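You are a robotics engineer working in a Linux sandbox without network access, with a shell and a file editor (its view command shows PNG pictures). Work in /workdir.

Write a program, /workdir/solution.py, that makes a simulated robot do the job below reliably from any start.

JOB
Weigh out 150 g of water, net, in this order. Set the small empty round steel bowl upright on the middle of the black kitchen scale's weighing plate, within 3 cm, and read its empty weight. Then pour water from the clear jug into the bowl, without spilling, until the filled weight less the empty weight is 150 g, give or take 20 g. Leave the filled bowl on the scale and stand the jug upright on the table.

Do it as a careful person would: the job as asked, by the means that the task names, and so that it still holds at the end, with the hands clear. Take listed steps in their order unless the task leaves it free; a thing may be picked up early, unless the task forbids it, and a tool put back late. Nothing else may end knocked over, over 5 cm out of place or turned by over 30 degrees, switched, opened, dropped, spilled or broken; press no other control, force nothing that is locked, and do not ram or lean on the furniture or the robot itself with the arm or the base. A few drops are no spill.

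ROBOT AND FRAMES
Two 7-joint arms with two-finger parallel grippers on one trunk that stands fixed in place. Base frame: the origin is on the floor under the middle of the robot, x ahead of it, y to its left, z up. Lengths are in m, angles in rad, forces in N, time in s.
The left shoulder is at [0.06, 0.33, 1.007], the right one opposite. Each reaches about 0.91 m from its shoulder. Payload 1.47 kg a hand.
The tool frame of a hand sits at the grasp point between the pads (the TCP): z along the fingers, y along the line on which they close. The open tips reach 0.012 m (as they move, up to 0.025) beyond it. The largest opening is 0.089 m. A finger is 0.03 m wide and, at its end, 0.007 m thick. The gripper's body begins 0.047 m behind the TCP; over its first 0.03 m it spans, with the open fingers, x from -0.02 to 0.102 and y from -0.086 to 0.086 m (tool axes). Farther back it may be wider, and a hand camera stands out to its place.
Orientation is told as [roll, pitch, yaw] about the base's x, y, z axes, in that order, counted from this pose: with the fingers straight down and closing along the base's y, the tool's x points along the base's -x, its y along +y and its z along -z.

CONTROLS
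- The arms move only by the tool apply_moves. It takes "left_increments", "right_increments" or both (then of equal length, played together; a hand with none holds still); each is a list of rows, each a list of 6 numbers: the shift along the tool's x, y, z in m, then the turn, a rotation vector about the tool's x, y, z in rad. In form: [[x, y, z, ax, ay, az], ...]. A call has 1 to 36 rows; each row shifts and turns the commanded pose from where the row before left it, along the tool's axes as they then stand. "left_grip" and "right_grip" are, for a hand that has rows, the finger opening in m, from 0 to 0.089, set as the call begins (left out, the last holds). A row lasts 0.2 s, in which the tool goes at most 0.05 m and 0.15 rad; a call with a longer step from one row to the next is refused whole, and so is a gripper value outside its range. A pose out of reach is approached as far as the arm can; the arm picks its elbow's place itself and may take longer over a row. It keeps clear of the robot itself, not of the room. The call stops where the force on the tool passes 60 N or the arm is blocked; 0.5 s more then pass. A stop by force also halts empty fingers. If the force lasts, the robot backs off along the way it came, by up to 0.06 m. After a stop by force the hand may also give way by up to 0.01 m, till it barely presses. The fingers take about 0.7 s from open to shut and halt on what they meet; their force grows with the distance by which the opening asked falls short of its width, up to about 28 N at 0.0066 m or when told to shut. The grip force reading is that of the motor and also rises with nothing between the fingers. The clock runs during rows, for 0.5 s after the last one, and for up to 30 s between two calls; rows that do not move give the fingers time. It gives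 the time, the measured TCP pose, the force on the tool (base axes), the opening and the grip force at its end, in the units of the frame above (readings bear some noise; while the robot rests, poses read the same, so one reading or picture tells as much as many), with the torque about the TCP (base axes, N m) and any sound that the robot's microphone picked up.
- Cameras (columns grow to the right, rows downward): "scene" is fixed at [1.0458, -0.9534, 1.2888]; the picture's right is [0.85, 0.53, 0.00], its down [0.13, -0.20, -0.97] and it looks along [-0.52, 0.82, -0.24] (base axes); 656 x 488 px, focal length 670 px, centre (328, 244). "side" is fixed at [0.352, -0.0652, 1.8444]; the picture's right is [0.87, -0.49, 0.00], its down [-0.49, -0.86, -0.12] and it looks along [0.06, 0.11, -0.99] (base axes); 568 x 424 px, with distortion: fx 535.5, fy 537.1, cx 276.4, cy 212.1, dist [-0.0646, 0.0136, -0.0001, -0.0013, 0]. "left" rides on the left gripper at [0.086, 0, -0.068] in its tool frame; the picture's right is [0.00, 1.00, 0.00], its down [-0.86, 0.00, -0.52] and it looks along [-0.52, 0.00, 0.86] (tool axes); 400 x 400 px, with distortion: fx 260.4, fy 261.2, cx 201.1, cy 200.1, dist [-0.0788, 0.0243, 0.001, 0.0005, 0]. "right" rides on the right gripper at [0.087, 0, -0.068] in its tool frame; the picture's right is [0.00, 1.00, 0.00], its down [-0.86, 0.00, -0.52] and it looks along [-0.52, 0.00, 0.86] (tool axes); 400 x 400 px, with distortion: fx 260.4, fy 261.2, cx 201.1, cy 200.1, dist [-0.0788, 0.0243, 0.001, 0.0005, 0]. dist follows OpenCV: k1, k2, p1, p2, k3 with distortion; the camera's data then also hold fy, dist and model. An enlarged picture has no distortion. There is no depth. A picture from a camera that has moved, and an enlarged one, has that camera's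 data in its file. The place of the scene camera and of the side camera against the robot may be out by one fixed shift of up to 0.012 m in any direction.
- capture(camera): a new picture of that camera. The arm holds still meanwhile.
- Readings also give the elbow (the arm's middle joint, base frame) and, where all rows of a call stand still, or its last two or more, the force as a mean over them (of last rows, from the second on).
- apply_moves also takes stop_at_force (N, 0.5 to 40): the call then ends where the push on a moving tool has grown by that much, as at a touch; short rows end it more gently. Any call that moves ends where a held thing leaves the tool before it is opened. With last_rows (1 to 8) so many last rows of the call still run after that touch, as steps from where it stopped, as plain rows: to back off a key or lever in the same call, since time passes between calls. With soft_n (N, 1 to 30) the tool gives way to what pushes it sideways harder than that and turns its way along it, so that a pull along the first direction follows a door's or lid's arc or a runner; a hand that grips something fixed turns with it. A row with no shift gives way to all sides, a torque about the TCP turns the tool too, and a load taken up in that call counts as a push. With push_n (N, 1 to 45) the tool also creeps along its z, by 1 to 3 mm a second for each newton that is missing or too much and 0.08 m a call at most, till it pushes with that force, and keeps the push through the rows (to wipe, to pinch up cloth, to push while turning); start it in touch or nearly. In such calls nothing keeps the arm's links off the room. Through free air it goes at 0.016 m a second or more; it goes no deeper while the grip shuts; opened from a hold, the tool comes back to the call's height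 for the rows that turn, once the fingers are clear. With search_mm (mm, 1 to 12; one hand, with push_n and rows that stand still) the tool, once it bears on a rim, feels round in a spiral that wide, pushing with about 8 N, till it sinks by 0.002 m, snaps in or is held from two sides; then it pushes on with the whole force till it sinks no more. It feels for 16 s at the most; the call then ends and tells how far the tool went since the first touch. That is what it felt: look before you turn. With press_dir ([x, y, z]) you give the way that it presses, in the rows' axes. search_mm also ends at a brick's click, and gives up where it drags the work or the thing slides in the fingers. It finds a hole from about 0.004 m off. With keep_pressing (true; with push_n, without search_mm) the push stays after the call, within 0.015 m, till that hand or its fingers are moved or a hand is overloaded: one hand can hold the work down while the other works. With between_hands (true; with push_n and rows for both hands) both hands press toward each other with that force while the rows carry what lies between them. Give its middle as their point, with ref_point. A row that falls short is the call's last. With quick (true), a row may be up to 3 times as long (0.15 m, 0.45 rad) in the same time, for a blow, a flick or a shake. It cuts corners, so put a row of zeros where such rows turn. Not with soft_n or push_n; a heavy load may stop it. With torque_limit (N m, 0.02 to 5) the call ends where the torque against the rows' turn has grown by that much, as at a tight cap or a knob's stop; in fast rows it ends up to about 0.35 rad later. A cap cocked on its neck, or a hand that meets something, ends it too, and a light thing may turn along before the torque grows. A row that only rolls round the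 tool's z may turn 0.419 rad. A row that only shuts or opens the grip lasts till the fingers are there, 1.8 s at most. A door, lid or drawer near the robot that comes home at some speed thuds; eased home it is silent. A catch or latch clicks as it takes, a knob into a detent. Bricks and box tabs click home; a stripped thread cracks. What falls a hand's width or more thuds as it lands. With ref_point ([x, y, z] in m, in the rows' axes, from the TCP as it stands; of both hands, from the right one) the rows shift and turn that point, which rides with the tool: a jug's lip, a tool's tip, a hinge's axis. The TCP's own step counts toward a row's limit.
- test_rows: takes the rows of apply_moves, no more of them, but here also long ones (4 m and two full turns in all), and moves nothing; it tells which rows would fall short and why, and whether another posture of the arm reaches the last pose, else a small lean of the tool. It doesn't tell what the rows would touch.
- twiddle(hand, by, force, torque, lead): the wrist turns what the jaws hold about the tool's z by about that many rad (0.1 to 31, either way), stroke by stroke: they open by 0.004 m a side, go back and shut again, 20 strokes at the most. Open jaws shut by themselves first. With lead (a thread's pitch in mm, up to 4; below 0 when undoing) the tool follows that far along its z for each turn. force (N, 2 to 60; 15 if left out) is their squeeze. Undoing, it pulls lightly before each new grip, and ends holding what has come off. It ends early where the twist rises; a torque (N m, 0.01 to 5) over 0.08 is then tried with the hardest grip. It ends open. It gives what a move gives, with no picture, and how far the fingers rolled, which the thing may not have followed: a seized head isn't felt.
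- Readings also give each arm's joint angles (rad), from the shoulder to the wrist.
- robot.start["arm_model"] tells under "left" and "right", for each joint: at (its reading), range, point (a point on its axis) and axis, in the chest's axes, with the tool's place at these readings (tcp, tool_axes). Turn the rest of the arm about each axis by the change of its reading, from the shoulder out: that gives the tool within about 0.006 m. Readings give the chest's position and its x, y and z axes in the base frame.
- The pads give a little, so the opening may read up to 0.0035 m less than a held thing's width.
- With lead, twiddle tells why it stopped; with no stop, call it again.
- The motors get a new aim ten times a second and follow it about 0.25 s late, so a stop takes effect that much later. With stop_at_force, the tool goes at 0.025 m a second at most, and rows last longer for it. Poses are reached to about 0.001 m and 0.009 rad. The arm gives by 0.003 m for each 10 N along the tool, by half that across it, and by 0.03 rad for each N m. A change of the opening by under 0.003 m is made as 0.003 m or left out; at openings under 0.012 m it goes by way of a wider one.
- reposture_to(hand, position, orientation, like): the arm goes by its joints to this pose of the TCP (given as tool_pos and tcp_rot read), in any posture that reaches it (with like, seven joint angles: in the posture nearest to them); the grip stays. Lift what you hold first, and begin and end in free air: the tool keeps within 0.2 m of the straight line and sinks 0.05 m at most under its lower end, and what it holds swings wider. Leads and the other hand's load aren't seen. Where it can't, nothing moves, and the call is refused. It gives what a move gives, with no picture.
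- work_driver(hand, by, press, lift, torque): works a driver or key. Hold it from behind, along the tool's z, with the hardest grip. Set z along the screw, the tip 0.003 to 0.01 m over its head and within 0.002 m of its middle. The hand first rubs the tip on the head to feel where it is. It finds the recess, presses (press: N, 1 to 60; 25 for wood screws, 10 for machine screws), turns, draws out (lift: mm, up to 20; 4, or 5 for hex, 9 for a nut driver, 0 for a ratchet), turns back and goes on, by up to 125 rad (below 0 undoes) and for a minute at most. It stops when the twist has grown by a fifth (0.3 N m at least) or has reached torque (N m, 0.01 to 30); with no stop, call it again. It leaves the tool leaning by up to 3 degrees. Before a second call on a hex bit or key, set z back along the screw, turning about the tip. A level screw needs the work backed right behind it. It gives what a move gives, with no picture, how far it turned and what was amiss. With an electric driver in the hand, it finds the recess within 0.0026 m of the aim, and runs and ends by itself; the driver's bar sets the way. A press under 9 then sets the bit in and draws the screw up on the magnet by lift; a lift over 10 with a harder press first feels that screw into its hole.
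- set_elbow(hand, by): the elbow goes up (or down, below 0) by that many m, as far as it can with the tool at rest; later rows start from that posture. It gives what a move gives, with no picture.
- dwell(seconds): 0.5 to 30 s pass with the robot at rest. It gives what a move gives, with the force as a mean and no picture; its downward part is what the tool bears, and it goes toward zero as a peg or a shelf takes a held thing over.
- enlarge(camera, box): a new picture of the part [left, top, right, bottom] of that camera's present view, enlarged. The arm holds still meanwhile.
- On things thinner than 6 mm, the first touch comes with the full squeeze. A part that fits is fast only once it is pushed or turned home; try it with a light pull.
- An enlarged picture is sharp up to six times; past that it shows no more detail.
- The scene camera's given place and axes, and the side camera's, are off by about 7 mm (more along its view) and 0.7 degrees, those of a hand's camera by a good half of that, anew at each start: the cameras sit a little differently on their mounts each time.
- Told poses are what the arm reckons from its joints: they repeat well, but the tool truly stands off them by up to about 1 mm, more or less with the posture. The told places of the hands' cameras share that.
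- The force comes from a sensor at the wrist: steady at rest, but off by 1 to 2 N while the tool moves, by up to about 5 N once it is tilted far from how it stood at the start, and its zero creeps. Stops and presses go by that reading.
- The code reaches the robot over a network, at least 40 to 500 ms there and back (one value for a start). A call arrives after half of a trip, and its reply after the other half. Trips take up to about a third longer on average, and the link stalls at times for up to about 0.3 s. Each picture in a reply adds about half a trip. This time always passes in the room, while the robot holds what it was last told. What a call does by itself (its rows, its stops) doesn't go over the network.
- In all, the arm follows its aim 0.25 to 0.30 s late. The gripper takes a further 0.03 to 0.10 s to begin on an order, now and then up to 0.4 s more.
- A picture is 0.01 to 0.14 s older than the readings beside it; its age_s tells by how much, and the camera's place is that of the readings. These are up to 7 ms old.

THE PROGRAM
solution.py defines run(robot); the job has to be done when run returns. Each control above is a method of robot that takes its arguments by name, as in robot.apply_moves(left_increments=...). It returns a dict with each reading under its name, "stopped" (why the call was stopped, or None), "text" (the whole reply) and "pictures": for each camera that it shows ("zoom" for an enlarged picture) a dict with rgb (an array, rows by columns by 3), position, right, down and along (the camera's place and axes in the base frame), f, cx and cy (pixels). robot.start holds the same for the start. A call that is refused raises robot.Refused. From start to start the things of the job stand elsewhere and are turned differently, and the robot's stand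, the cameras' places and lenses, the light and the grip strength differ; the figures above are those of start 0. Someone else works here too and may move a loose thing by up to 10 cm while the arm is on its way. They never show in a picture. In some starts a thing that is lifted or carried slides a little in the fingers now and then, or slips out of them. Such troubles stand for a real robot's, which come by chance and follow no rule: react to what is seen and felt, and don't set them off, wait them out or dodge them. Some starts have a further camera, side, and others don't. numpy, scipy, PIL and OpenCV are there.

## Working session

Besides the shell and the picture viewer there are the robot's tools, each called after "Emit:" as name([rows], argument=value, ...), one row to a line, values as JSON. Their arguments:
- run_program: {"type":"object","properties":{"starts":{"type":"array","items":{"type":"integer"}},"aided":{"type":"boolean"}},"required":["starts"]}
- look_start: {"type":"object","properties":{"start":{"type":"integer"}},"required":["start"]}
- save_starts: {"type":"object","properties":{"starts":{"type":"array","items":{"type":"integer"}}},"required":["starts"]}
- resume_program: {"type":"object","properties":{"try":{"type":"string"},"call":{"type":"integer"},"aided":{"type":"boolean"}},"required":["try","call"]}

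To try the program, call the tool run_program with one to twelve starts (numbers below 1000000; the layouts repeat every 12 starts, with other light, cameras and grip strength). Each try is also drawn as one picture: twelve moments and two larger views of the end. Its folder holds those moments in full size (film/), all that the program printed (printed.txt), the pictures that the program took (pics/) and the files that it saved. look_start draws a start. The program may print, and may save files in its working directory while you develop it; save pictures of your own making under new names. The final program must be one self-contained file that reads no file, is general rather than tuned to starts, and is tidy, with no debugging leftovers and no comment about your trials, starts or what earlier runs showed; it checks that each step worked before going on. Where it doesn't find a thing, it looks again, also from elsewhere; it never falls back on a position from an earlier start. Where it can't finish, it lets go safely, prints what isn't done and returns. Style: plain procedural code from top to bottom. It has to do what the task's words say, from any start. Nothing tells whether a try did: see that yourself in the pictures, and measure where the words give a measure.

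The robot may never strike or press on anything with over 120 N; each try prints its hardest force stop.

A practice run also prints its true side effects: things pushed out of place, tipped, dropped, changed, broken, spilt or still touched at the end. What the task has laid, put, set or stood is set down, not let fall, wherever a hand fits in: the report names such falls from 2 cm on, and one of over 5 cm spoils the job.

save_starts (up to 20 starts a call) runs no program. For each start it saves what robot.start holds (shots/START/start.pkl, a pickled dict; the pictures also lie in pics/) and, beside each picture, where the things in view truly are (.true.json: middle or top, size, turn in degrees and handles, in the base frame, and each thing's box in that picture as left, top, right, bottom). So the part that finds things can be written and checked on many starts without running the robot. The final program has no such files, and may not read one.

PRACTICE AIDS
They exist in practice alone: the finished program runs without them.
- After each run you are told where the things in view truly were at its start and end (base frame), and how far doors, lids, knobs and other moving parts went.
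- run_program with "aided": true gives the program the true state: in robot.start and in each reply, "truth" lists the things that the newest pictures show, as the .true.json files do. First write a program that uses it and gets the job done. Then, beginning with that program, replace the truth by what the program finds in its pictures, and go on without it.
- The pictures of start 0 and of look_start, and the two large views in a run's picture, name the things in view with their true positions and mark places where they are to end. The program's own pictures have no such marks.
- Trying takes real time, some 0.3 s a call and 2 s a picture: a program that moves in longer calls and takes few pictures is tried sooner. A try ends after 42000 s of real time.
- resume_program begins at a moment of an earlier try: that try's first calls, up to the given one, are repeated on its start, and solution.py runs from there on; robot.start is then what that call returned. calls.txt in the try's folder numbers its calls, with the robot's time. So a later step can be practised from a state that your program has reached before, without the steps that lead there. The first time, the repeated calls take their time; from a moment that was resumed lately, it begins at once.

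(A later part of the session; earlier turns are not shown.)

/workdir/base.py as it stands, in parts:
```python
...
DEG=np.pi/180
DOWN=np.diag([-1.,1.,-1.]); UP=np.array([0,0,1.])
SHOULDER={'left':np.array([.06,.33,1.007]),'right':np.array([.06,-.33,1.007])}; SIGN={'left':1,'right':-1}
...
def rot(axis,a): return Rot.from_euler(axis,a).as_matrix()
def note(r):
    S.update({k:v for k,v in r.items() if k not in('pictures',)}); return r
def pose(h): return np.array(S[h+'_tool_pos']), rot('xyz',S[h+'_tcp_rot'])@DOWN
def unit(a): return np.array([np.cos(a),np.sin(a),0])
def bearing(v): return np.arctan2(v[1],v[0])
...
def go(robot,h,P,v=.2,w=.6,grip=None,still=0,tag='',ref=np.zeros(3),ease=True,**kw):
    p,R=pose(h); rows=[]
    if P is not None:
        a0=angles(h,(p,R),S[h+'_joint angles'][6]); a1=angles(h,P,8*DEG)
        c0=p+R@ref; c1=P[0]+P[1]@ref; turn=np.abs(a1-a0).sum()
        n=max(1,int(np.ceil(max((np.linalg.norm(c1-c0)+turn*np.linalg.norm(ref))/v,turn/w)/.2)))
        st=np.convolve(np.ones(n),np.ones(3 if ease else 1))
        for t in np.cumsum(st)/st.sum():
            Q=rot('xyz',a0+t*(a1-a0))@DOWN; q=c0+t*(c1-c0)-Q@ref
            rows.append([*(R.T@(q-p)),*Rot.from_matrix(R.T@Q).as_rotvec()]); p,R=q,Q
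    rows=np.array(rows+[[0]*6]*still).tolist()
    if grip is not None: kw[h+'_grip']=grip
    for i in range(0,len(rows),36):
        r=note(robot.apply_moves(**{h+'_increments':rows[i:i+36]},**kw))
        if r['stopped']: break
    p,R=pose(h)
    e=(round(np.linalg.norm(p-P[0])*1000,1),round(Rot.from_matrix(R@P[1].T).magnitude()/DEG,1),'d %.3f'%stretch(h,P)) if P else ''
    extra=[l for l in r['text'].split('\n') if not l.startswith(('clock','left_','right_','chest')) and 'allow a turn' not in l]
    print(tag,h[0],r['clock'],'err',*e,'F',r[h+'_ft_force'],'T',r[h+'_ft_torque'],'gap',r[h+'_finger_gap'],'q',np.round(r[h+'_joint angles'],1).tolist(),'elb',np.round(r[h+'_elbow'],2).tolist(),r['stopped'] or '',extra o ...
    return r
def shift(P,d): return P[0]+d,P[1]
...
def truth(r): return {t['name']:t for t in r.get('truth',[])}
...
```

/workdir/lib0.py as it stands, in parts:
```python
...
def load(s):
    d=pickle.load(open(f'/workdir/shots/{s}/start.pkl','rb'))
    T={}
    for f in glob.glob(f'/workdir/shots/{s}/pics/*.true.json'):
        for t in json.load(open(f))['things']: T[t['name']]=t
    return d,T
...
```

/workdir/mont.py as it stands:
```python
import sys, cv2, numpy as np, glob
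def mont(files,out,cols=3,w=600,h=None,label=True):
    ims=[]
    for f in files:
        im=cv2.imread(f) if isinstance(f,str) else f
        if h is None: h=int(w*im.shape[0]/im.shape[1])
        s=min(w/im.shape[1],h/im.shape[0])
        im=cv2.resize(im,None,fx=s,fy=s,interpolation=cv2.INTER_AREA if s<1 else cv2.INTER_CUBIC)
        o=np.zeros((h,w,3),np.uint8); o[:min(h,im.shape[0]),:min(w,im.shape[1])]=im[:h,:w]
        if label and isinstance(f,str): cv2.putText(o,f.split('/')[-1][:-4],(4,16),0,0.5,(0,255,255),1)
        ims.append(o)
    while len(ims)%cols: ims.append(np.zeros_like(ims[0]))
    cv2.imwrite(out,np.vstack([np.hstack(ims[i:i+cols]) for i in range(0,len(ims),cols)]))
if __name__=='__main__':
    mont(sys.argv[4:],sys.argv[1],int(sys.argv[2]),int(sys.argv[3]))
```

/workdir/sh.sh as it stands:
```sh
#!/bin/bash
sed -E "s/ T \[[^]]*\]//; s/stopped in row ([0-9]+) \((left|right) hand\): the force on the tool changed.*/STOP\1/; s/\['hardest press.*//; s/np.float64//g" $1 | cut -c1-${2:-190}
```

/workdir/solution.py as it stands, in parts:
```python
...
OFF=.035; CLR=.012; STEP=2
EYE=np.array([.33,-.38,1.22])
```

```bash
cd /workdir; ./sh.sh runs/010_start0/printed.txt 270| sed -E 's/ q \[.*elb \[[^]]*\]//; s/.steel.: \([^)]*\),//' | sed -n '41,82p' | grep -v '^ l'; grep -n -m2 "hardest" runs/010_start11/printed.txt | cut -c1-700;  grep -m1 "held thing" runs/010_start0/printed.txt | cut -c150-500; python3 mont.py v/a.png 3 500 $(ls runs/010_start3/pics/*zoom.png | tail -4 | head -3)
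```

```text
shut l 69.3 err F [-0.4, 0.3, 2.6] gap 0.0211  
lift l 71.9 err 1.3 0.1 d 0.451 F [-0.2, -0.1, -5.0] gap 0.0216  
    { 'drink': ([0.372, 0.117, 0.901], -13.0, 2)}
up l 74.1 err 23.8 0.5 d 0.508 F [-0.3, 0.1, 0.2] gap 0.0 stopped in row 7 (left hand): the held thing left the tool; the commanded pose is now the measured one ['stopped in row 7 (left hand): the held thing l
stage l 76.9 err 1.1 0.1 d 0.563 F [-0.2, 0.0, 0.1] gap 0.0  
pretilt l 81.9 err 1.1 0.0 d 0.381 F [-0.4, 0.1, -0.3] gap 0.0  
    { 'drink': ([0.4, 0.115, 0.896], -26.0, 0)}
back 0.0 lip over rim 0.04254940991939844
at l 87.3 err 1.7 0.1 d 0.543 F [-0.3, 0.0, 0.1] gap 0.0  
    { 'drink': ([0.4, 0.115, 0.896], -26.0, 0)}
back 0.0 lip over rim 0.03607283907363264
pour50 l 92.1 err 0.6 0.4 d 0.522 F [-0.2, -0.1, 0.0] gap 0.0  
back 0.0 lip over rim 0.03269646888817575
pour52 l 93.9 err 0.3 0.3 d 0.513 F [-0.3, 0.0, 0.2] gap 0.0  
back 0.0 lip over rim 0.030744777463312792
pour54 l 95.7 err 0.7 0.4 d 0.506 F [-0.2, -0.1, -0.1] gap 0.0  
back 0.0 lip over rim 0.028770248414522318
pour56 l 97.5 err 0.8 0.3 d 0.498 F [-0.5, 0.2, -0.2] gap 0.0  
back 0.0 lip over rim 0.02561668041227623
pour58 l 99.3 err 0.5 0.1 d 0.489 F [-0.2, 0.0, -0.1] gap 0.0  
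back 0.0 lip over rim 0.023680295383753783
pour60 l 100.8 err 0.2 0.3 d 0.482 F [-0.2, 0.2, 0.1] gap 0.0  
back 0.0 lip over rim 0.02172967971451785
pour62 l 102.4 err 0.5 0.2 d 0.474 F [-0.1, -0.1, 0.0] gap 0.0  
back 0.0 lip over rim 0.019767209929292
pour64 l 104.3 err 0.8 0.3 d 0.467 F [-0.3, 0.0, 0.0] gap 0.0  
back 0.0 lip over rim 0.017795276995214285
pour66 l 106.1 err 0.9 0.2 d 0.459 F [-0.3, 0.1, 0.1] gap 0.0  
back 0.0 lip over rim 0.015816283408811763
pour68 l 107.9 err 0.8 0.1 d 0.452 F [-0.4, 0.1, 0.1] gap 0.0  
back 0.0 lip over rim 0.013832640268929122
pour70 l 109.4 err 0.8 0.3 d 0.445 F [-0.5, 0.1, -0.1] gap 0.0  
back 0.0 lip over rim 0.011999999999999969
pour72 l 111.4 err 0.9 0.3 d 0.438 F [-0.2, 0.2, 0.0] gap 0.0  
back 0.0 lip over rim 0.011999999999999969
pour74 l 113.0 err 0.7 0.2 d 0.431 F [-0.3, -0.1, 0.1] gap 0.0  
back 0.0 lip over rim 0.011999999999999969
pour76 l 114.8 err 0.6 0.3 d 0.425 F [-0.2, 0.2, -0.1] gap 0.0  
back 0.0 lip over rim 0.011999999999999969
pour78 l 116.6 err 0.2 0.1 d 0.419 F [-0.5, 0.0, 0.3] gap 0.0  
back 0.0 lip over rim 0.011999999999999969
pour80 l 118.1 err 0.6 0.2 d 0.413 F [-0.3, 0.1, 0.0] gap 0.0  
20: l 39.2 err 13.4 1.8 d 0.528 F [0.0, 0.3, -0.1] T [-0.02, -0.02, 0.0] gap 0.0883 q [1.0, -0.6, -0.4, 1.7, -0.3, 2.0, -1.0] elb [0.02, 0.45, 1.28] stopped in row 22 (left hand): the arm was blocked (forearm on something outside); the commanded pose is now the measured one ['the left forearm leant on something, up to 100 N', 'hardest press of base, trunk or arm so far: 97 N', 'stops so far: 1', 'stopped in row 22 (left hand): the arm was blocked (forearm on something outside); the commanded pose is now the measured one']
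22: r 49.1 err 0.6 0.3 d 0.438 F [0.1, 0.2, -0.1] T [-0.02, 0.02, 0.0] gap 0.0888 q [-0.3, -0.6, 0.0, 2.0, 0.5, 1.6, 1.9] elb [-0.06, -0.3, 1.28]  ['hardest press of base, trunk or arm so far: 97 N', 'stops so far: 1']
d in row 6 (left hand): the held thing left the tool; the commanded pose is now the measured one ['stopped in row 6 (left hand): the held thing left the tool; the commanded pose is now the measured one']
```

View /workdir/v/a.png

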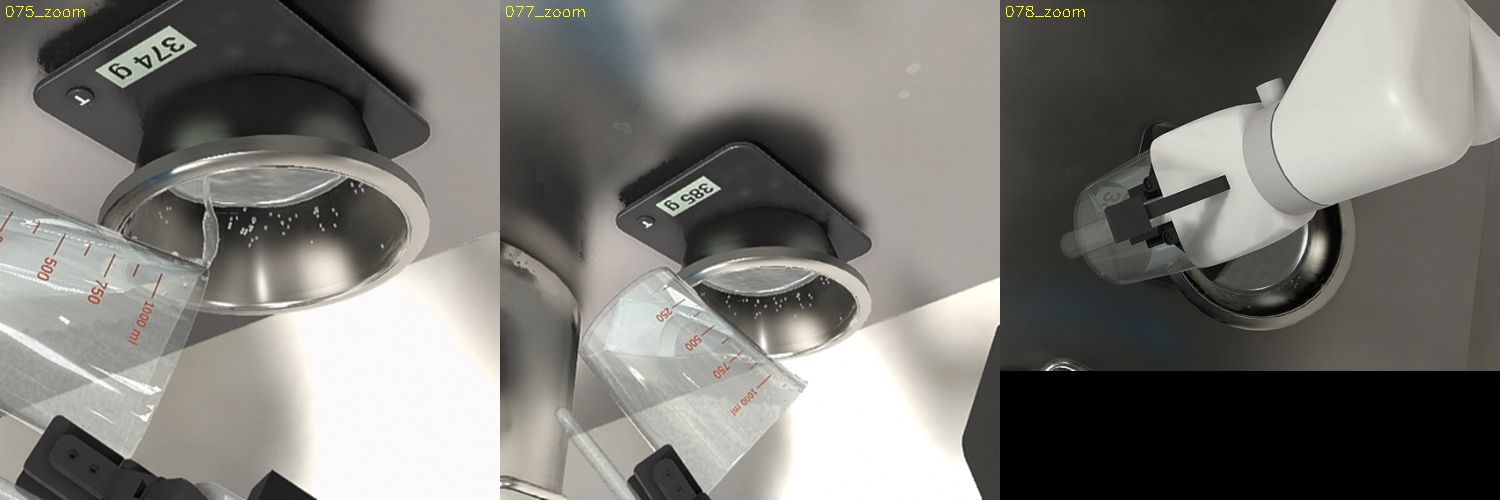

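```bash
cd /workdir
cat > exp5.py <<'E'
def run(robot):
    note(robot.start); T=truth(robot.start)
    z0=T['steel bowl']['foot_top_z'][0]
    def jug():
        J=truth(robot.capture(camera='scene'))['drinking water jug']; a=J['yaw']*DEG+np.pi
        return np.array([*J['centre'][:2],z0])+unit(a)*.0125,a
    GJ=np.array([-.072,0,.125]); RJ=rot('y',-8*DEG)@DOWN
    def H(base,a,th=0,ref=np.zeros(3),roll=0):
        M=rot('z',a)@rot('y',th)@rot('z',roll); return base+M@(GJ-ref), M@RJ
    go(robot,'left',(np.array([.4,.2,1.2]),rot('z',90*DEG)@DOWN))
    def show(r,tag):
        J=truth(r).get('drinking water jug'); p,R=pose('left')
        f=lambda X:np.round((RJ@R.T@(np.array(X)-p)+GJ)*1000).astype(int).tolist()
        if J: print(tag,r['clock'],f(J['centre']),f(J['handles'][0]),J['tilt'],r['left_finger_gap'],r['left_ft_force'][2],'%.2f'%(R.T@r['left_ft_torque'])[1],(r['stopped'] or '')[:50])
        else: print(tag,'no truth')
    for i in range(3):
        base,a=jug(); s=unit(a); P=H(base,a)
        go(robot,'left',shift(P,UP*.1-s*.012),grip=.05)
        go(robot,'left',shift(P,-s*.012),v=.08)
        go(robot,'left',None,grip=.03,still=1)
        P=shift(P,s*.004)
        go(robot,'left',P,v=.02)
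        show(go(robot,'left',None,grip=0,still=1),'shut')
        for z in (.015,.03,.06,.09,.12,.15,.12,.15,.12,.15,.09):
            r=go(robot,'left',shift(P,UP*z),v=.05,still=2); show(r,z)
            if r['stopped']: break
        if not r['stopped']: go(robot,'left',P,v=.025,stop_at_force=5)
        go(robot,'left',None,grip=.05,still=1)
        go(robot,'left',shift(pose('left'),UP*.1-s*.01))
E
cat base.py exp5.py > solution.py;  sed -i 's/^    print(tag,h/    if tag=="never": print(tag,h/' solution.py
```

```text
(no output)
```

Emit:
run_program(starts=[0,11,17], aided=true)

```text
start 0: the program ran to its end; ended at 104 s after 54 calls; force stops 0; side effects: clean jug was dropped, not set down; picture: runs/011_start0/film.png
truly, at the start (base frame, m): steel bowl middle [0.562, -0.163, 0.864], turned -88.0 degrees; portion scale pan top [0.582, 0.127, 0.842], turned 5.0 degrees; drinking water jug middle [0.375, 0.116, 0.896], turned -13.0 degrees; portion scale middle [0.583, 0.109, 0.833], turned 5.0 degrees
truly, at the end (base frame, m): steel bowl middle [0.562, -0.163, 0.864], turned -88.0 degrees; portion scale pan top [0.582, 0.127, 0.842], turned 5.0 degrees; drinking water jug middle [0.405, 0.098, 0.896], turned -42.0 degrees; portion scale middle [0.583, 0.109, 0.833], turned 5.0 degrees; portion scale tare button middle [0.646, 0.029, 0.843], slid to -0.0 (shut 0.0, open 0.002)
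truly, parts that move: portion scale tare button slides from 0 (shut) to 2 (open) mm: -0 at the start, -0 to -0 on the way, -0 at the end
shut 14.1 [-13, 0, 71] [-94, 0, 78] 0 0.0211 0.8 -0.07 
0.015 15.9 [-13, 0, 72] [-94, 0, 79] 1 0.0211 -5.1 0.37 
0.03 17.7 [-14, 0, 71] [-94, 0, 79] 0 0.0211 -5.0 0.38 
0.06 19.9 [-13, 0, 71] [-93, 0, 78] 0 0.0211 -5.0 0.38 
0.09 22.1 [-14, 0, 71] [-94, 0, 78] 0 0.0211 -5.1 0.35 
0.12 24.2 [-14, 0, 71] [-94, 0, 78] 0 0.0211 -5.1 0.37 
0.15 26.4 [-13, 0, 71] [-94, 1, 78] 0 0.0211 -5.0 0.37 
0.12 28.4 [-13, 0, 71] [-93, 0, 79] 0 0.0211 -4.9 0.39 
0.15 30.4 [-13, 0, 71] [-93, 0, 78] 0 0.0211 -5.0 0.38 
0.12 32.7 [-13, 0, 71] [-94, 0, 78] 0 0.0211 -4.9 0.36 
0.15 35.0 [-13, 1, 71] [-94, 0, 78] 0 0.0211 -5.1 0.37 
0.09 37.6 [-14, 1, 71] [-94, 1, 78] 0 0.0211 -5.2 0.37 
shut 53.3 [-13, -1, 71] [-94, 0, 78] 0 0.0211 0.6 -0.07 
0.015 55.1 [-14, 0, 71] [-94, 0, 78] 1 0.0211 -5.0 0.39 
0.03 57.0 [-13, 0, 71] [-94, 0, 78] 0 0.0211 -4.9 0.38 
0.06 59.2 [-13, 0, 71] [-93, 0, 79] 0 0.0211 -5.1 0.37 
0.09 61.2 [-14, 0, 71] [-94, 0, 79] 0 0.0211 -4.9 0.36 
0.12 63.2 [-13, 0, 71] [-94, 0, 79] 1 0.0211 -4.9 0.38 
0.15 65.2 [-14, 0, 71] [-94, 0, 78] 0 0.0211 -4.9 0.37 
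0.12 67.5 [-13, 0, 70] [-94, 0, 79] 0 0.0211 -5.0 0.39 
0.15 69.7 [-13, 0, 71] [-94, 0, 79] 0 0.0211 -4.9 0.41 
0.12 71.9 [-13, 0, 71] [-93, 0, 78] 0 0.0211 -4.8 0.38 
0.15 73.9 [-13, 0, 71] [-94, 0, 79] 0 0.0211 -4.8 0.41 
0.09 76.6 [-13, 0, 71] [-94, 0, 79] 0 0.0211 -4.9 0.37 
shut 91.7 [-13, 0, 71] [-93, 0, 79] 0 0.0211 2.7 0.03 
0.015 93.5 [-13, 0, 72] [-94, 0, 79] 1 0.0211 -5.1 0.35 
0.03 95.3 [-13, 0, 72] [-93, 0, 79] 0 0.0211 -4.9 0.36 
0.06 97.6 [-14, 0, 71] [-94, -1, 79] 0 0.0211 -4.9 0.38 
0.09 99.8 [-14, 0, 72] [-94, 0, 79] 0 0.0211 -5.0 0.38 
0.12 101.4 [-55, 12, -47] [-127, 48, -40] 0 0.0 0.3 0.02 stopped in row 6 (left hand): the held thing left

start 11: the program ran to its end; ended at 129 s after 61 calls; force stops 0; side effects: none; picture: runs/011_start11/film.png
truly, at the start (base frame, m): steel bowl middle [0.649, -0.062, 0.863], turned -119.0 degrees; portion scale pan top [0.643, 0.272, 0.84], turned 6.0 degrees; drinking water jug middle [0.475, 0.151, 0.895], turned 101.0 degrees; portion scale middle [0.645, 0.254, 0.831], turned 6.0 degrees
truly, at the end (base frame, m): steel bowl middle [0.649, -0.062, 0.863], turned -119.0 degrees; portion scale pan top [0.643, 0.272, 0.84], turned 6.0 degrees; drinking water jug middle [0.475, 0.141, 0.895], turned 105.0 degrees; portion scale middle [0.645, 0.254, 0.831], turned 6.0 degrees; portion scale tare button middle [0.709, 0.175, 0.841], slid to -0.0 (shut 0.0, open 0.002)
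truly, parts that move: portion scale tare button slides from 0 (shut) to 2 (open) mm: -0 at the start, -0 to -0 on the way, -0 at the end
shut 17.9 [-13, 1, 72] [-94, 1, 79] 0 0.0211 1.0 -0.27 
0.015 19.7 [-13, 1, 72] [-93, 0, 79] 0 0.0211 -5.2 0.30 
0.03 21.6 [-13, 1, 72] [-93, 0, 80] 0 0.0211 -5.3 0.30 
0.06 23.6 [-13, 0, 72] [-93, 0, 80] 0 0.0211 -5.2 0.30 
0.09 25.7 [-13, 0, 72] [-94, 1, 80] 0 0.0211 -5.3 0.29 
0.12 27.9 [-13, 1, 72] [-94, 0, 80] 0 0.0211 -5.1 0.27 
0.15 30.0 [-13, 1, 72] [-94, 0, 79] 0 0.0211 -5.2 0.33 
0.12 32.2 [-13, 1, 72] [-94, 1, 80] 0 0.0211 -5.0 0.31 
0.15 34.3 [-13, 1, 72] [-94, 0, 79] 0 0.0211 -5.2 0.32 
0.12 36.4 [-13, 1, 72] [-94, 0, 79] 0 0.0211 -5.1 0.30 
0.15 38.6 [-13, 0, 72] [-94, 0, 80] 0 0.0211 -5.4 0.28 
0.09 41.5 [-13, 0, 72] [-94, 1, 79] 0 0.0211 -5.2 0.31 
shut 56.9 [-13, 0, 72] [-93, 0, 79] 0 0.0211 1.0 -0.24 
0.015 58.8 [-14, 0, 58] [-93, 0, 68] 1 0.0216 -1.6 -0.12 
0.03 60.6 [-13, 0, 58] [-93, 0, 68] 2 0.0216 -5.1 0.28 
0.06 62.9 [-13, 0, 59] [-94, 0, 67] 1 0.0216 -5.3 0.32 
0.09 65.1 [-13, 0, 59] [-93, -1, 68] 1 0.0216 -5.2 0.29 
0.12 67.4 [-14, 0, 58] [-93, 0, 67] 1 0.0216 -5.2 0.30 
0.15 69.5 [-13, 1, 58] [-93, 1, 67] 2 0.0216 -5.2 0.33 
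0.12 71.7 [-13, 0, 58] [-93, 0, 67] 1 0.0216 -5.2 0.29 
0.15 74.0 [-13, 1, 58] [-94, 0, 67] 1 0.0216 -5.2 0.27 
0.12 76.0 [-13, 0, 59] [-93, 0, 67] 1 0.0216 -5.0 0.30 
0.15 78.3 [-13, 0, 59] [-93, 0, 67] 1 0.0216 -5.4 0.30 
0.09 81.1 [-14, 0, 58] [-93, 0, 67] 1 0.0216 -4.8 0.33 
shut 96.6 [-13, 0, 72] [-94, 0, 79] 0 0.0211 -0.4 0.06 
0.015 98.4 [-14, 1, 72] [-93, 1, 79] 0 0.0211 -5.3 0.34 
0.03 100.3 [-13, 1, 72] [-93, 1, 80] 0 0.0211 -5.3 0.33 
0.06 102.5 [-13, 1, 72] [-94, 1, 80] 1 0.0211 -5.3 0.31 
0.09 104.6 [-14, 1, 72] [-93, 1, 80] 0 0.0211 -5.3 0.26 
0.12 106.9 [-13, 1, 72] [-94, 1, 80] 0 0.0211 -5.3 0.31 
0.15 109.1 [-14, 1, 67] [-95, 0, 79] 3 0.0211 -5.4 0.24 
0.12 111.4 [-15, 0, 67] [-95, 0, 78] 3 0.0211 -5.2 0.30 
0.15 113.6 [-14, 0, 68] [-94, 0, 79] 3 0.0211 -5.1 0.27 
0.12 115.9 [-15, 0, 67] [-95, 0, 78] 3 0.0211 -5.4 0.28 
0.15 118.2 [-15, 1, 67] [-95, 0, 79] 3 0.0211 -5.2 0.31 
0.09 121.0 [-15, 1, 67] [-95, 0, 79] 3 0.0211 -5.1 0.28

start 17: the program ran to its end; ended at 123 s after 61 calls; force stops 0; side effects: none; picture: runs/011_start17/film.png
truly, at the start (base frame, m): steel bowl middle [0.541, -0.253, 0.859], turned 85.0 degrees; portion scale pan top [0.679, 0.041, 0.837], turned -3.0 degrees; drinking water jug middle [0.469, -0.031, 0.891], turned -134.0 degrees
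truly, at the end (base frame, m): steel bowl middle [0.541, -0.253, 0.859], turned 85.0 degrees; portion scale pan top [0.679, 0.041, 0.837], turned -3.0 degrees; drinking water jug middle [0.48, -0.022, 0.891], turned -135.0 degrees; portion scale middle [0.678, 0.023, 0.828], turned -3.0 degrees; portion scale tare button middle [0.728, -0.066, 0.838], slid to -0.0 (shut 0.0, open 0.002)
truly, parts that move: portion scale tare button slides from 0 (shut) to 2 (open) mm: -0 at the start, -0 to -0 on the way, -0 at the end
shut 13.3 [-12, 0, 71] [-92, -1, 79] 0 0.0211 1.1 -0.04 
0.015 15.1 [-13, -1, 72] [-93, -1, 79] 1 0.0211 -5.0 0.30 
0.03 17.0 [-12, -1, 71] [-93, -1, 79] 0 0.0211 -4.8 0.29 
0.06 19.2 [-13, -1, 71] [-93, -1, 78] 1 0.0211 -5.0 0.35 
0.09 21.3 [-13, -1, 71] [-93, -1, 79] 0 0.0211 -5.0 0.24 
0.12 23.5 [-13, -1, 71] [-93, -1, 79] 1 0.0211 -5.0 0.33 
0.15 25.6 [-13, -1, 72] [-93, -1, 79] 0 0.0211 -5.0 0.30 
0.12 27.9 [-13, -1, 72] [-93, -1, 80] 0 0.0211 -4.7 0.29 
0.15 29.9 [-12, -1, 71] [-93, -1, 80] 1 0.0211 -5.0 0.35 
0.12 31.9 [-13, 0, 71] [-93, -1, 79] 1 0.0211 -5.1 0.30 
0.15 34.0 [-13, -1, 72] [-93, -2, 80] 1 0.0211 -5.3 0.36 
0.09 36.8 [-12, -1, 72] [-93, -1, 80] 1 0.0211 -4.8 0.30 
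shut 52.7 [-12, -1, 72] [-93, 0, 80] 0 0.0211 -0.1 0.17 
0.015 54.6 [-12, -1, 72] [-93, 0, 79] 0 0.0211 -4.9 0.33 
0.03 56.4 [-12, -1, 72] [-93, -1, 80] 0 0.0211 -5.1 0.35 
0.06 58.5 [-12, 0, 72] [-93, -1, 79] 0 0.0211 -5.2 0.35 
0.09 60.8 [-13, 0, 72] [-92, -1, 80] 0 0.0211 -4.8 0.35 
0.12 63.0 [-12, 0, 72] [-93, -1, 79] 0 0.0211 -5.1 0.30 
0.15 65.3 [-13, 0, 72] [-93, -1, 79] 0 0.0211 -5.0 0.32 
0.12 67.3 [-13, 0, 73] [-92, -1, 80] 0 0.0211 -5.2 0.36 
0.15 69.4 [-12, 0, 73] [-93, 0, 80] 0 0.0211 -5.0 0.35 
0.12 71.6 [-13, -1, 72] [-93, -1, 79] 0 0.0211 -4.7 0.37 
0.15 73.9 [-13, 0, 72] [-92, -1, 79] 0 0.0211 -4.9 0.38 
0.09 76.5 [-12, -1, 73] [-93, 0, 80] 0 0.0211 -4.7 0.35 
shut 92.2 [-13, 0, 72] [-93, -1, 80] 0 0.0211 -0.2 -0.13 
0.015 94.0 [-12, -1, 72] [-92, 0, 79] 1 0.0211 -5.0 0.24 
0.03 95.9 [-12, 0, 72] [-93, 0, 79] 1 0.0211 -5.1 0.31 
0.06 97.9 [-13, 0, 72] [-93, -1, 79] 0 0.0211 -5.0 0.27 
0.09 100.0 [-15, -1, 67] [-95, -1, 78] 3 0.0211 -4.9 0.28 
0.12 102.3 [-14, -1, 67] [-94, -1, 78] 3 0.0211 -4.8 0.28 
0.15 104.5 [-15, -1, 67] [-94, -1, 78] 3 0.0211 -4.9 0.29 
0.12 106.8 [-17, -1, 62] [-95, -1, 78] 7 0.0216 -5.0 0.29 
0.15 109.0 [-17, 0, 62] [-96, -1, 79] 7 0.0216 -5.2 0.27 
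0.12 111.3 [-17, -1, 62] [-96, -1, 78] 7 0.0216 -5.0 0.28 
0.15 113.6 [-21, -1, 56] [-98, -1, 79] 11 0.0216 -4.8 0.23 
0.09 116.2 [-21, 0, 56] [-98, -1, 79] 11 0.0216 -4.8 0.21
```

```bash
cd /workdir
cat > kin.py <<'E'
import numpy as np, pickle
from scipy.spatial.transform import Rotation as Rot
from scipy.optimize import least_squares
d=pickle.load(open('/workdir/shots/0/start.pkl','rb')); AM=d['arm_model']; CH=np.array([0,0,1.007])
def fk(h,q):
    m=AM[h]; R=np.eye(3); t=np.zeros(3); pts=[]; ax=[]
    for a,p,at,qi in zip(m['axis'],m['point'],m['at'],q):
        p=np.array(p); pts.append(R@p+t+CH); ax.append(R@np.array(a)); M=Rot.from_rotvec(np.array(a)*(qi-at)).as_matrix()
        t=t+R@(p-M@p); R=R@M
    return R@m['tcp']+t+CH,R@np.array(m['tool_axes']).T,np.array(pts),np.array(ax)
def ik(h,P,q0,w=.02):
    lo,hi=np.array(AM[h]['range']).T
    def f(q):
        p,R,pts,_=fk(h,q); return np.r_[(p-P[0])*5,Rot.from_matrix(R@P[1].T).as_rotvec(),w*(q-q0)]
    r=least_squares(f,np.clip(q0,lo+.01,hi-.01),bounds=(lo,hi)); return r.x,np.linalg.norm(r.fun[:6])
E
cat > t.py <<'E'
from kin import *; from base import *
np.set_printoptions(precision=2,suppress=True,linewidth=200)
GJ=np.array([-.093,.008,.105]); RJ=np.array([[0,0,1],[-1,0,0],[0,-1,0.]]).T; print(np.linalg.det(RJ)); LIP=np.array([.074,0,.145])
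def H(base,a,th=0,ref=np.zeros(3)):
    M=rot('z',a)@rot('y',th); return base+M@(GJ-ref), M@RJ
for pan in ([.582,.127],[.70,.043],[.59,.04],[.643,.272]):
  pan=np.array([*pan,.836])
  for az in (15,30,45,60):
    s=unit(az*DEG); P0=H(pan-s*.2-UP*.018,az*DEG); P1=H(pan-s*.035+UP*.1,az*DEG,80*DEG,LIP)
    for q5 in (2.4,-2.4):
        a=-bearing(P0[0]-.247*P0[1][:,2]-SHOULDER['left'])
        q,e=min((ik('left',P0,np.array([a,0,0,2.6,q5,1.2,q7])) for q7 in(-2,0,2)),key=lambda t:t[1]); q1,e1=ik('left',P1,q)
        pts=fk('left',q)[2]
        if e<.03: print(pan[:2],az,q,'%.3f'%e,'elb',pts[3],'wr',pts[5],'|',q1,'%.3f'%e1)
E
python3 t.py
```

```text
1.0
[0.58 0.13] 15 [ 0.19 -0.21  0.05  3.07  2.06  1.45 -2.89] 0.001 elb [0.05 0.33 1.3 ] wr [0.21 0.29 1.  ] | [ 0.08 -0.22 -0.08  2.49  1.73  1.36 -0.89] 0.001
[0.58 0.13] 15 [-0.84  1.03  0.7   2.96 -1.29 -1.02 -0.75] 0.003 elb [0.27 0.51 1.12] wr [0.18 0.28 0.87] | [-1.44  1.56  1.73  2.61 -0.38  0.15  0.35] 0.001
[0.58 0.13] 30 [ 0.72 -0.12  0.06  2.97  2.86  1.29 -3.05] 0.001 elb [0.07 0.32 1.3 ] wr [0.2 0.2 1. ] | [ 0.55 -0.36 -0.29  2.57  2.08  0.92 -1.05] 0.002
[0.58 0.13] 30 [ 2.7   0.94 -1.44  2.98 -2.96  1.35 -2.23] 0.003 elb [-0.14  0.18  1.17] wr [0.15 0.17 0.97] | [ 1.74  1.88 -1.81  2.73 -3.05  1.99  0.24] 0.003
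[0.58 0.13] 45 [-0.59  0.9   1.37  2.73  3.05  1.32  2.28] 0.003 elb [0.29 0.42 1.18] wr [0.24 0.14 0.97] | [-1.22  1.58  1.71  2.47  3.05  0.46  3.05] 0.181
[0.58 0.13] 45 [ 0.97  0.08  0.04  2.72 -2.89  1.24  3.05] 0.001 elb [0.1  0.27 1.29] wr [0.2 0.1 1. ] | [ 1.88 -1.33 -1.33  2.46 -2.89  0.43  3.05] 0.002
[0.58 0.13] 60 [ 1.61  0.87 -0.51  2.27  0.72 -1.26  0.23] 0.002 elb [0.07 0.08 1.16] wr [0.22 0.02 0.85] | [ 1.23  0.13 -0.67  2.6   0.05 -1.12  1.45] 0.001
[0.58 0.13] 60 [ 1.03  0.3   0.06  2.4  -2.54  1.21  2.88] 0.001 elb [0.13 0.21 1.27] wr [0.22 0.02 1.  ] | [ 2.02 -1.31 -1.31  2.53 -2.83  0.9   3.05] 0.002
[0.7  0.04] 15 [ 0.43  0.17 -0.01  2.61  2.22  1.34 -2.85] 0.001 elb [0.15 0.29 1.29] wr [0.33 0.21 1.  ] | [ 0.3   0.18 -0.11  2.03  1.87  1.23 -0.87] 0.001
[0.7  0.04] 15 [ 2.03  1.44 -1.31  2.71 -3.05  1.98 -1.82] 0.002 elb [-0.03  0.05  1.03] wr [0.28 0.19 0.94] | [ 1.34  1.65 -1.78  2.15 -3.05  2.1   0.09] 0.001
[0.7  0.04] 30 [ 0.79  0.24 -0.07  2.48  2.79  1.18 -2.98] 0.001 elb [0.15 0.25 1.28] wr [0.31 0.11 1.  ] | [ 0.56  0.11 -0.21  2.1   2.21  0.92 -1.03] 0.002
[0.7  0.04] 30 [ 2.19  1.2  -1.32  2.52 -3.05  1.34 -2.03] 0.003 elb [-0.06  0.07  1.1 ] wr [0.26 0.08 0.96] | [ 1.54  1.82 -1.84  2.23 -3.05  1.69  0.19] 0.003
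[0.7  0.04] 45 [-0.25  0.91  1.14  2.21  3.05  1.06  2.38] 0.005 elb [0.31 0.34 1.17] wr [0.35 0.05 0.98] | [-0.76  1.53  1.68  1.95  3.05  0.4   3.05] 0.151
[0.7  0.04] 45 [ 1.27  0.44 -0.39  2.21 -3.    1.03 -3.05] 0.001 elb [0.13 0.18 1.25] wr [0.31 0.01 1.  ] | [-0.78  1.14  1.6   1.93 -3.05  0.36 -2.97] 0.002
[0.7  0.04] 60 [ 1.38  1.08 -0.51  1.71  0.66 -0.98  0.12] 0.002 elb [0.14 0.06 1.1 ] wr [ 0.34 -0.08  0.85] | [ 0.79  0.47 -0.23  2.04  0.08 -0.93  1.45] 0.002
[0.7  0.04] 60 [ 0.81  0.62  0.15  1.87 -2.65  1.    2.77] 0.001 elb [0.2  0.17 1.22] wr [ 0.35 -0.06  0.99] | [-0.67  1.27  1.64  1.99 -2.9   0.81  3.05] 0.001
[0.59 0.04] 15 [ 0.59 -0.06  0.04  2.91  2.45  1.34 -2.95] 0.001 elb [0.09 0.31 1.3 ] wr [0.23 0.21 1.  ] | [ 0.43 -0.15 -0.16  2.41  1.92  1.15 -0.95] 0.002
[0.59 0.04] 15 [ 2.52  1.17 -1.34  2.98 -3.05  1.74 -2.01] 0.002 elb [-0.13  0.13  1.11] wr [0.17 0.19 0.95] | [ 1.66  1.73 -1.8   2.54 -3.05  2.17  0.15] 0.002
[0.59 0.04] 30 [-0.03  0.15  0.98  2.72  3.03  1.23  3.05] 0.007 elb [0.13 0.29 1.29] wr [0.21 0.12 1.  ] | [-0.98  1.57  1.71  2.24  3.05  0.2   3.05] 0.165
[0.59 0.04] 30 [ 2.47  0.52 -1.36  2.72 -3.05  1.23 -2.66] 0.003 elb [-0.03  0.19  1.26] wr [0.18 0.1  0.99] | [ 1.88  1.99 -1.82  2.58 -3.05  1.68  0.31] 0.005
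[0.59 0.04] 45 [-0.33  1.23  1.32  2.47  3.05  1.34  2.01] 0.003 elb [0.34 0.37 1.09] wr [0.25 0.06 0.95] | [-0.92  1.55  1.69  2.37  3.05  0.66  3.05] 0.176
[0.59 0.04] 45 [ 1.04  0.27  0.08  2.44 -2.78  1.17  2.97] 0.001 elb [0.12 0.22 1.28] wr [0.21 0.02 1.  ] | [ 2.19 -1.3  -1.38  2.35 -2.89  0.63  3.05] 0.002
[0.59 0.04] 60 [ 1.74  1.05 -0.63  1.94  0.9  -1.    0.15] 0.002 elb [0.04 0.05 1.12] wr [ 0.23 -0.08  0.85] | [ 1.31  0.3  -0.57  2.37  0.28 -1.03  1.41] 0.002
[0.59 0.04] 60 [ 1.06  0.48  0.1   2.1  -2.45  1.15  2.76] 0.000 elb [0.14 0.17 1.24] wr [ 0.24 -0.06  0.99] | [ 2.36 -1.28 -1.38  2.37 -2.84  1.08  3.05] 0.002
[0.64 0.27] 15 [-0.46  0.02 -0.01  2.81  1.38  1.63 -2.84] 0.001 elb [0.11 0.36 1.3 ] wr [0.27 0.44 1.  ] | [-0.42  0.07  0.03  2.18  1.49  1.66 -0.86] 0.001
[0.64 0.27] 15 [ 1.23  1.68 -1.11  2.92 -2.62  3.02 -1.53] 0.001 elb [0.2  0.07 0.95] wr [0.22 0.42 0.92] | [ 0.86  1.52 -1.74  2.3  -3.05  2.75  0.08] 0.001
[0.64 0.27] 30 [-0.07 -0.12  0.04  2.98  2.04  1.44 -2.89] 0.001 elb [0.08 0.33 1.3 ] wr [0.25 0.34 1.  ] | [-0.17 -0.13 -0.08  2.4   1.74  1.36 -0.89] 0.001
[0.64 0.27] 30 [ 1.94  1.33 -1.21  3.09 -2.97  2.18 -1.88] 0.002 elb [0.   0.04 1.06] wr [0.2  0.31 0.95] | [ 1.13  1.65 -1.79  2.53 -3.05  2.43  0.12] 0.002
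[0.64 0.27] 45 [ 0.41 -0.06  0.04  2.9   2.79  1.29 -3.04] 0.001 elb [0.09 0.31 1.3 ] wr [0.25 0.24 1.  ] | [ 0.24 -0.26 -0.26  2.49  2.08  0.96 -1.04] 0.002
[0.64 0.27] 45 [ 2.27  0.91 -1.43  2.93 -3.05  1.42 -2.25] 0.003 elb [-0.05  0.12  1.18] wr [0.21 0.2  0.97] | [ 1.41  1.85 -1.81  2.64 -3.05  1.97  0.21] 0.003
[0.64 0.27] 60 [-0.83  0.82  1.34  2.66  3.05  1.25  2.38] 0.003 elb [0.25 0.46 1.2 ] wr [0.3  0.19 0.98] | [-1.42  1.57  1.7   2.38  3.05  0.43  3.05] 0.174
[0.64 0.27] 60 [ 0.49  0.13  0.19  2.65 -2.97  1.22  3.05] 0.002 elb [0.13 0.28 1.29] wr [0.28 0.15 1.  ] | [ 1.68 -1.33 -1.37  2.36 -2.91  0.4   3.05] 0.002
```

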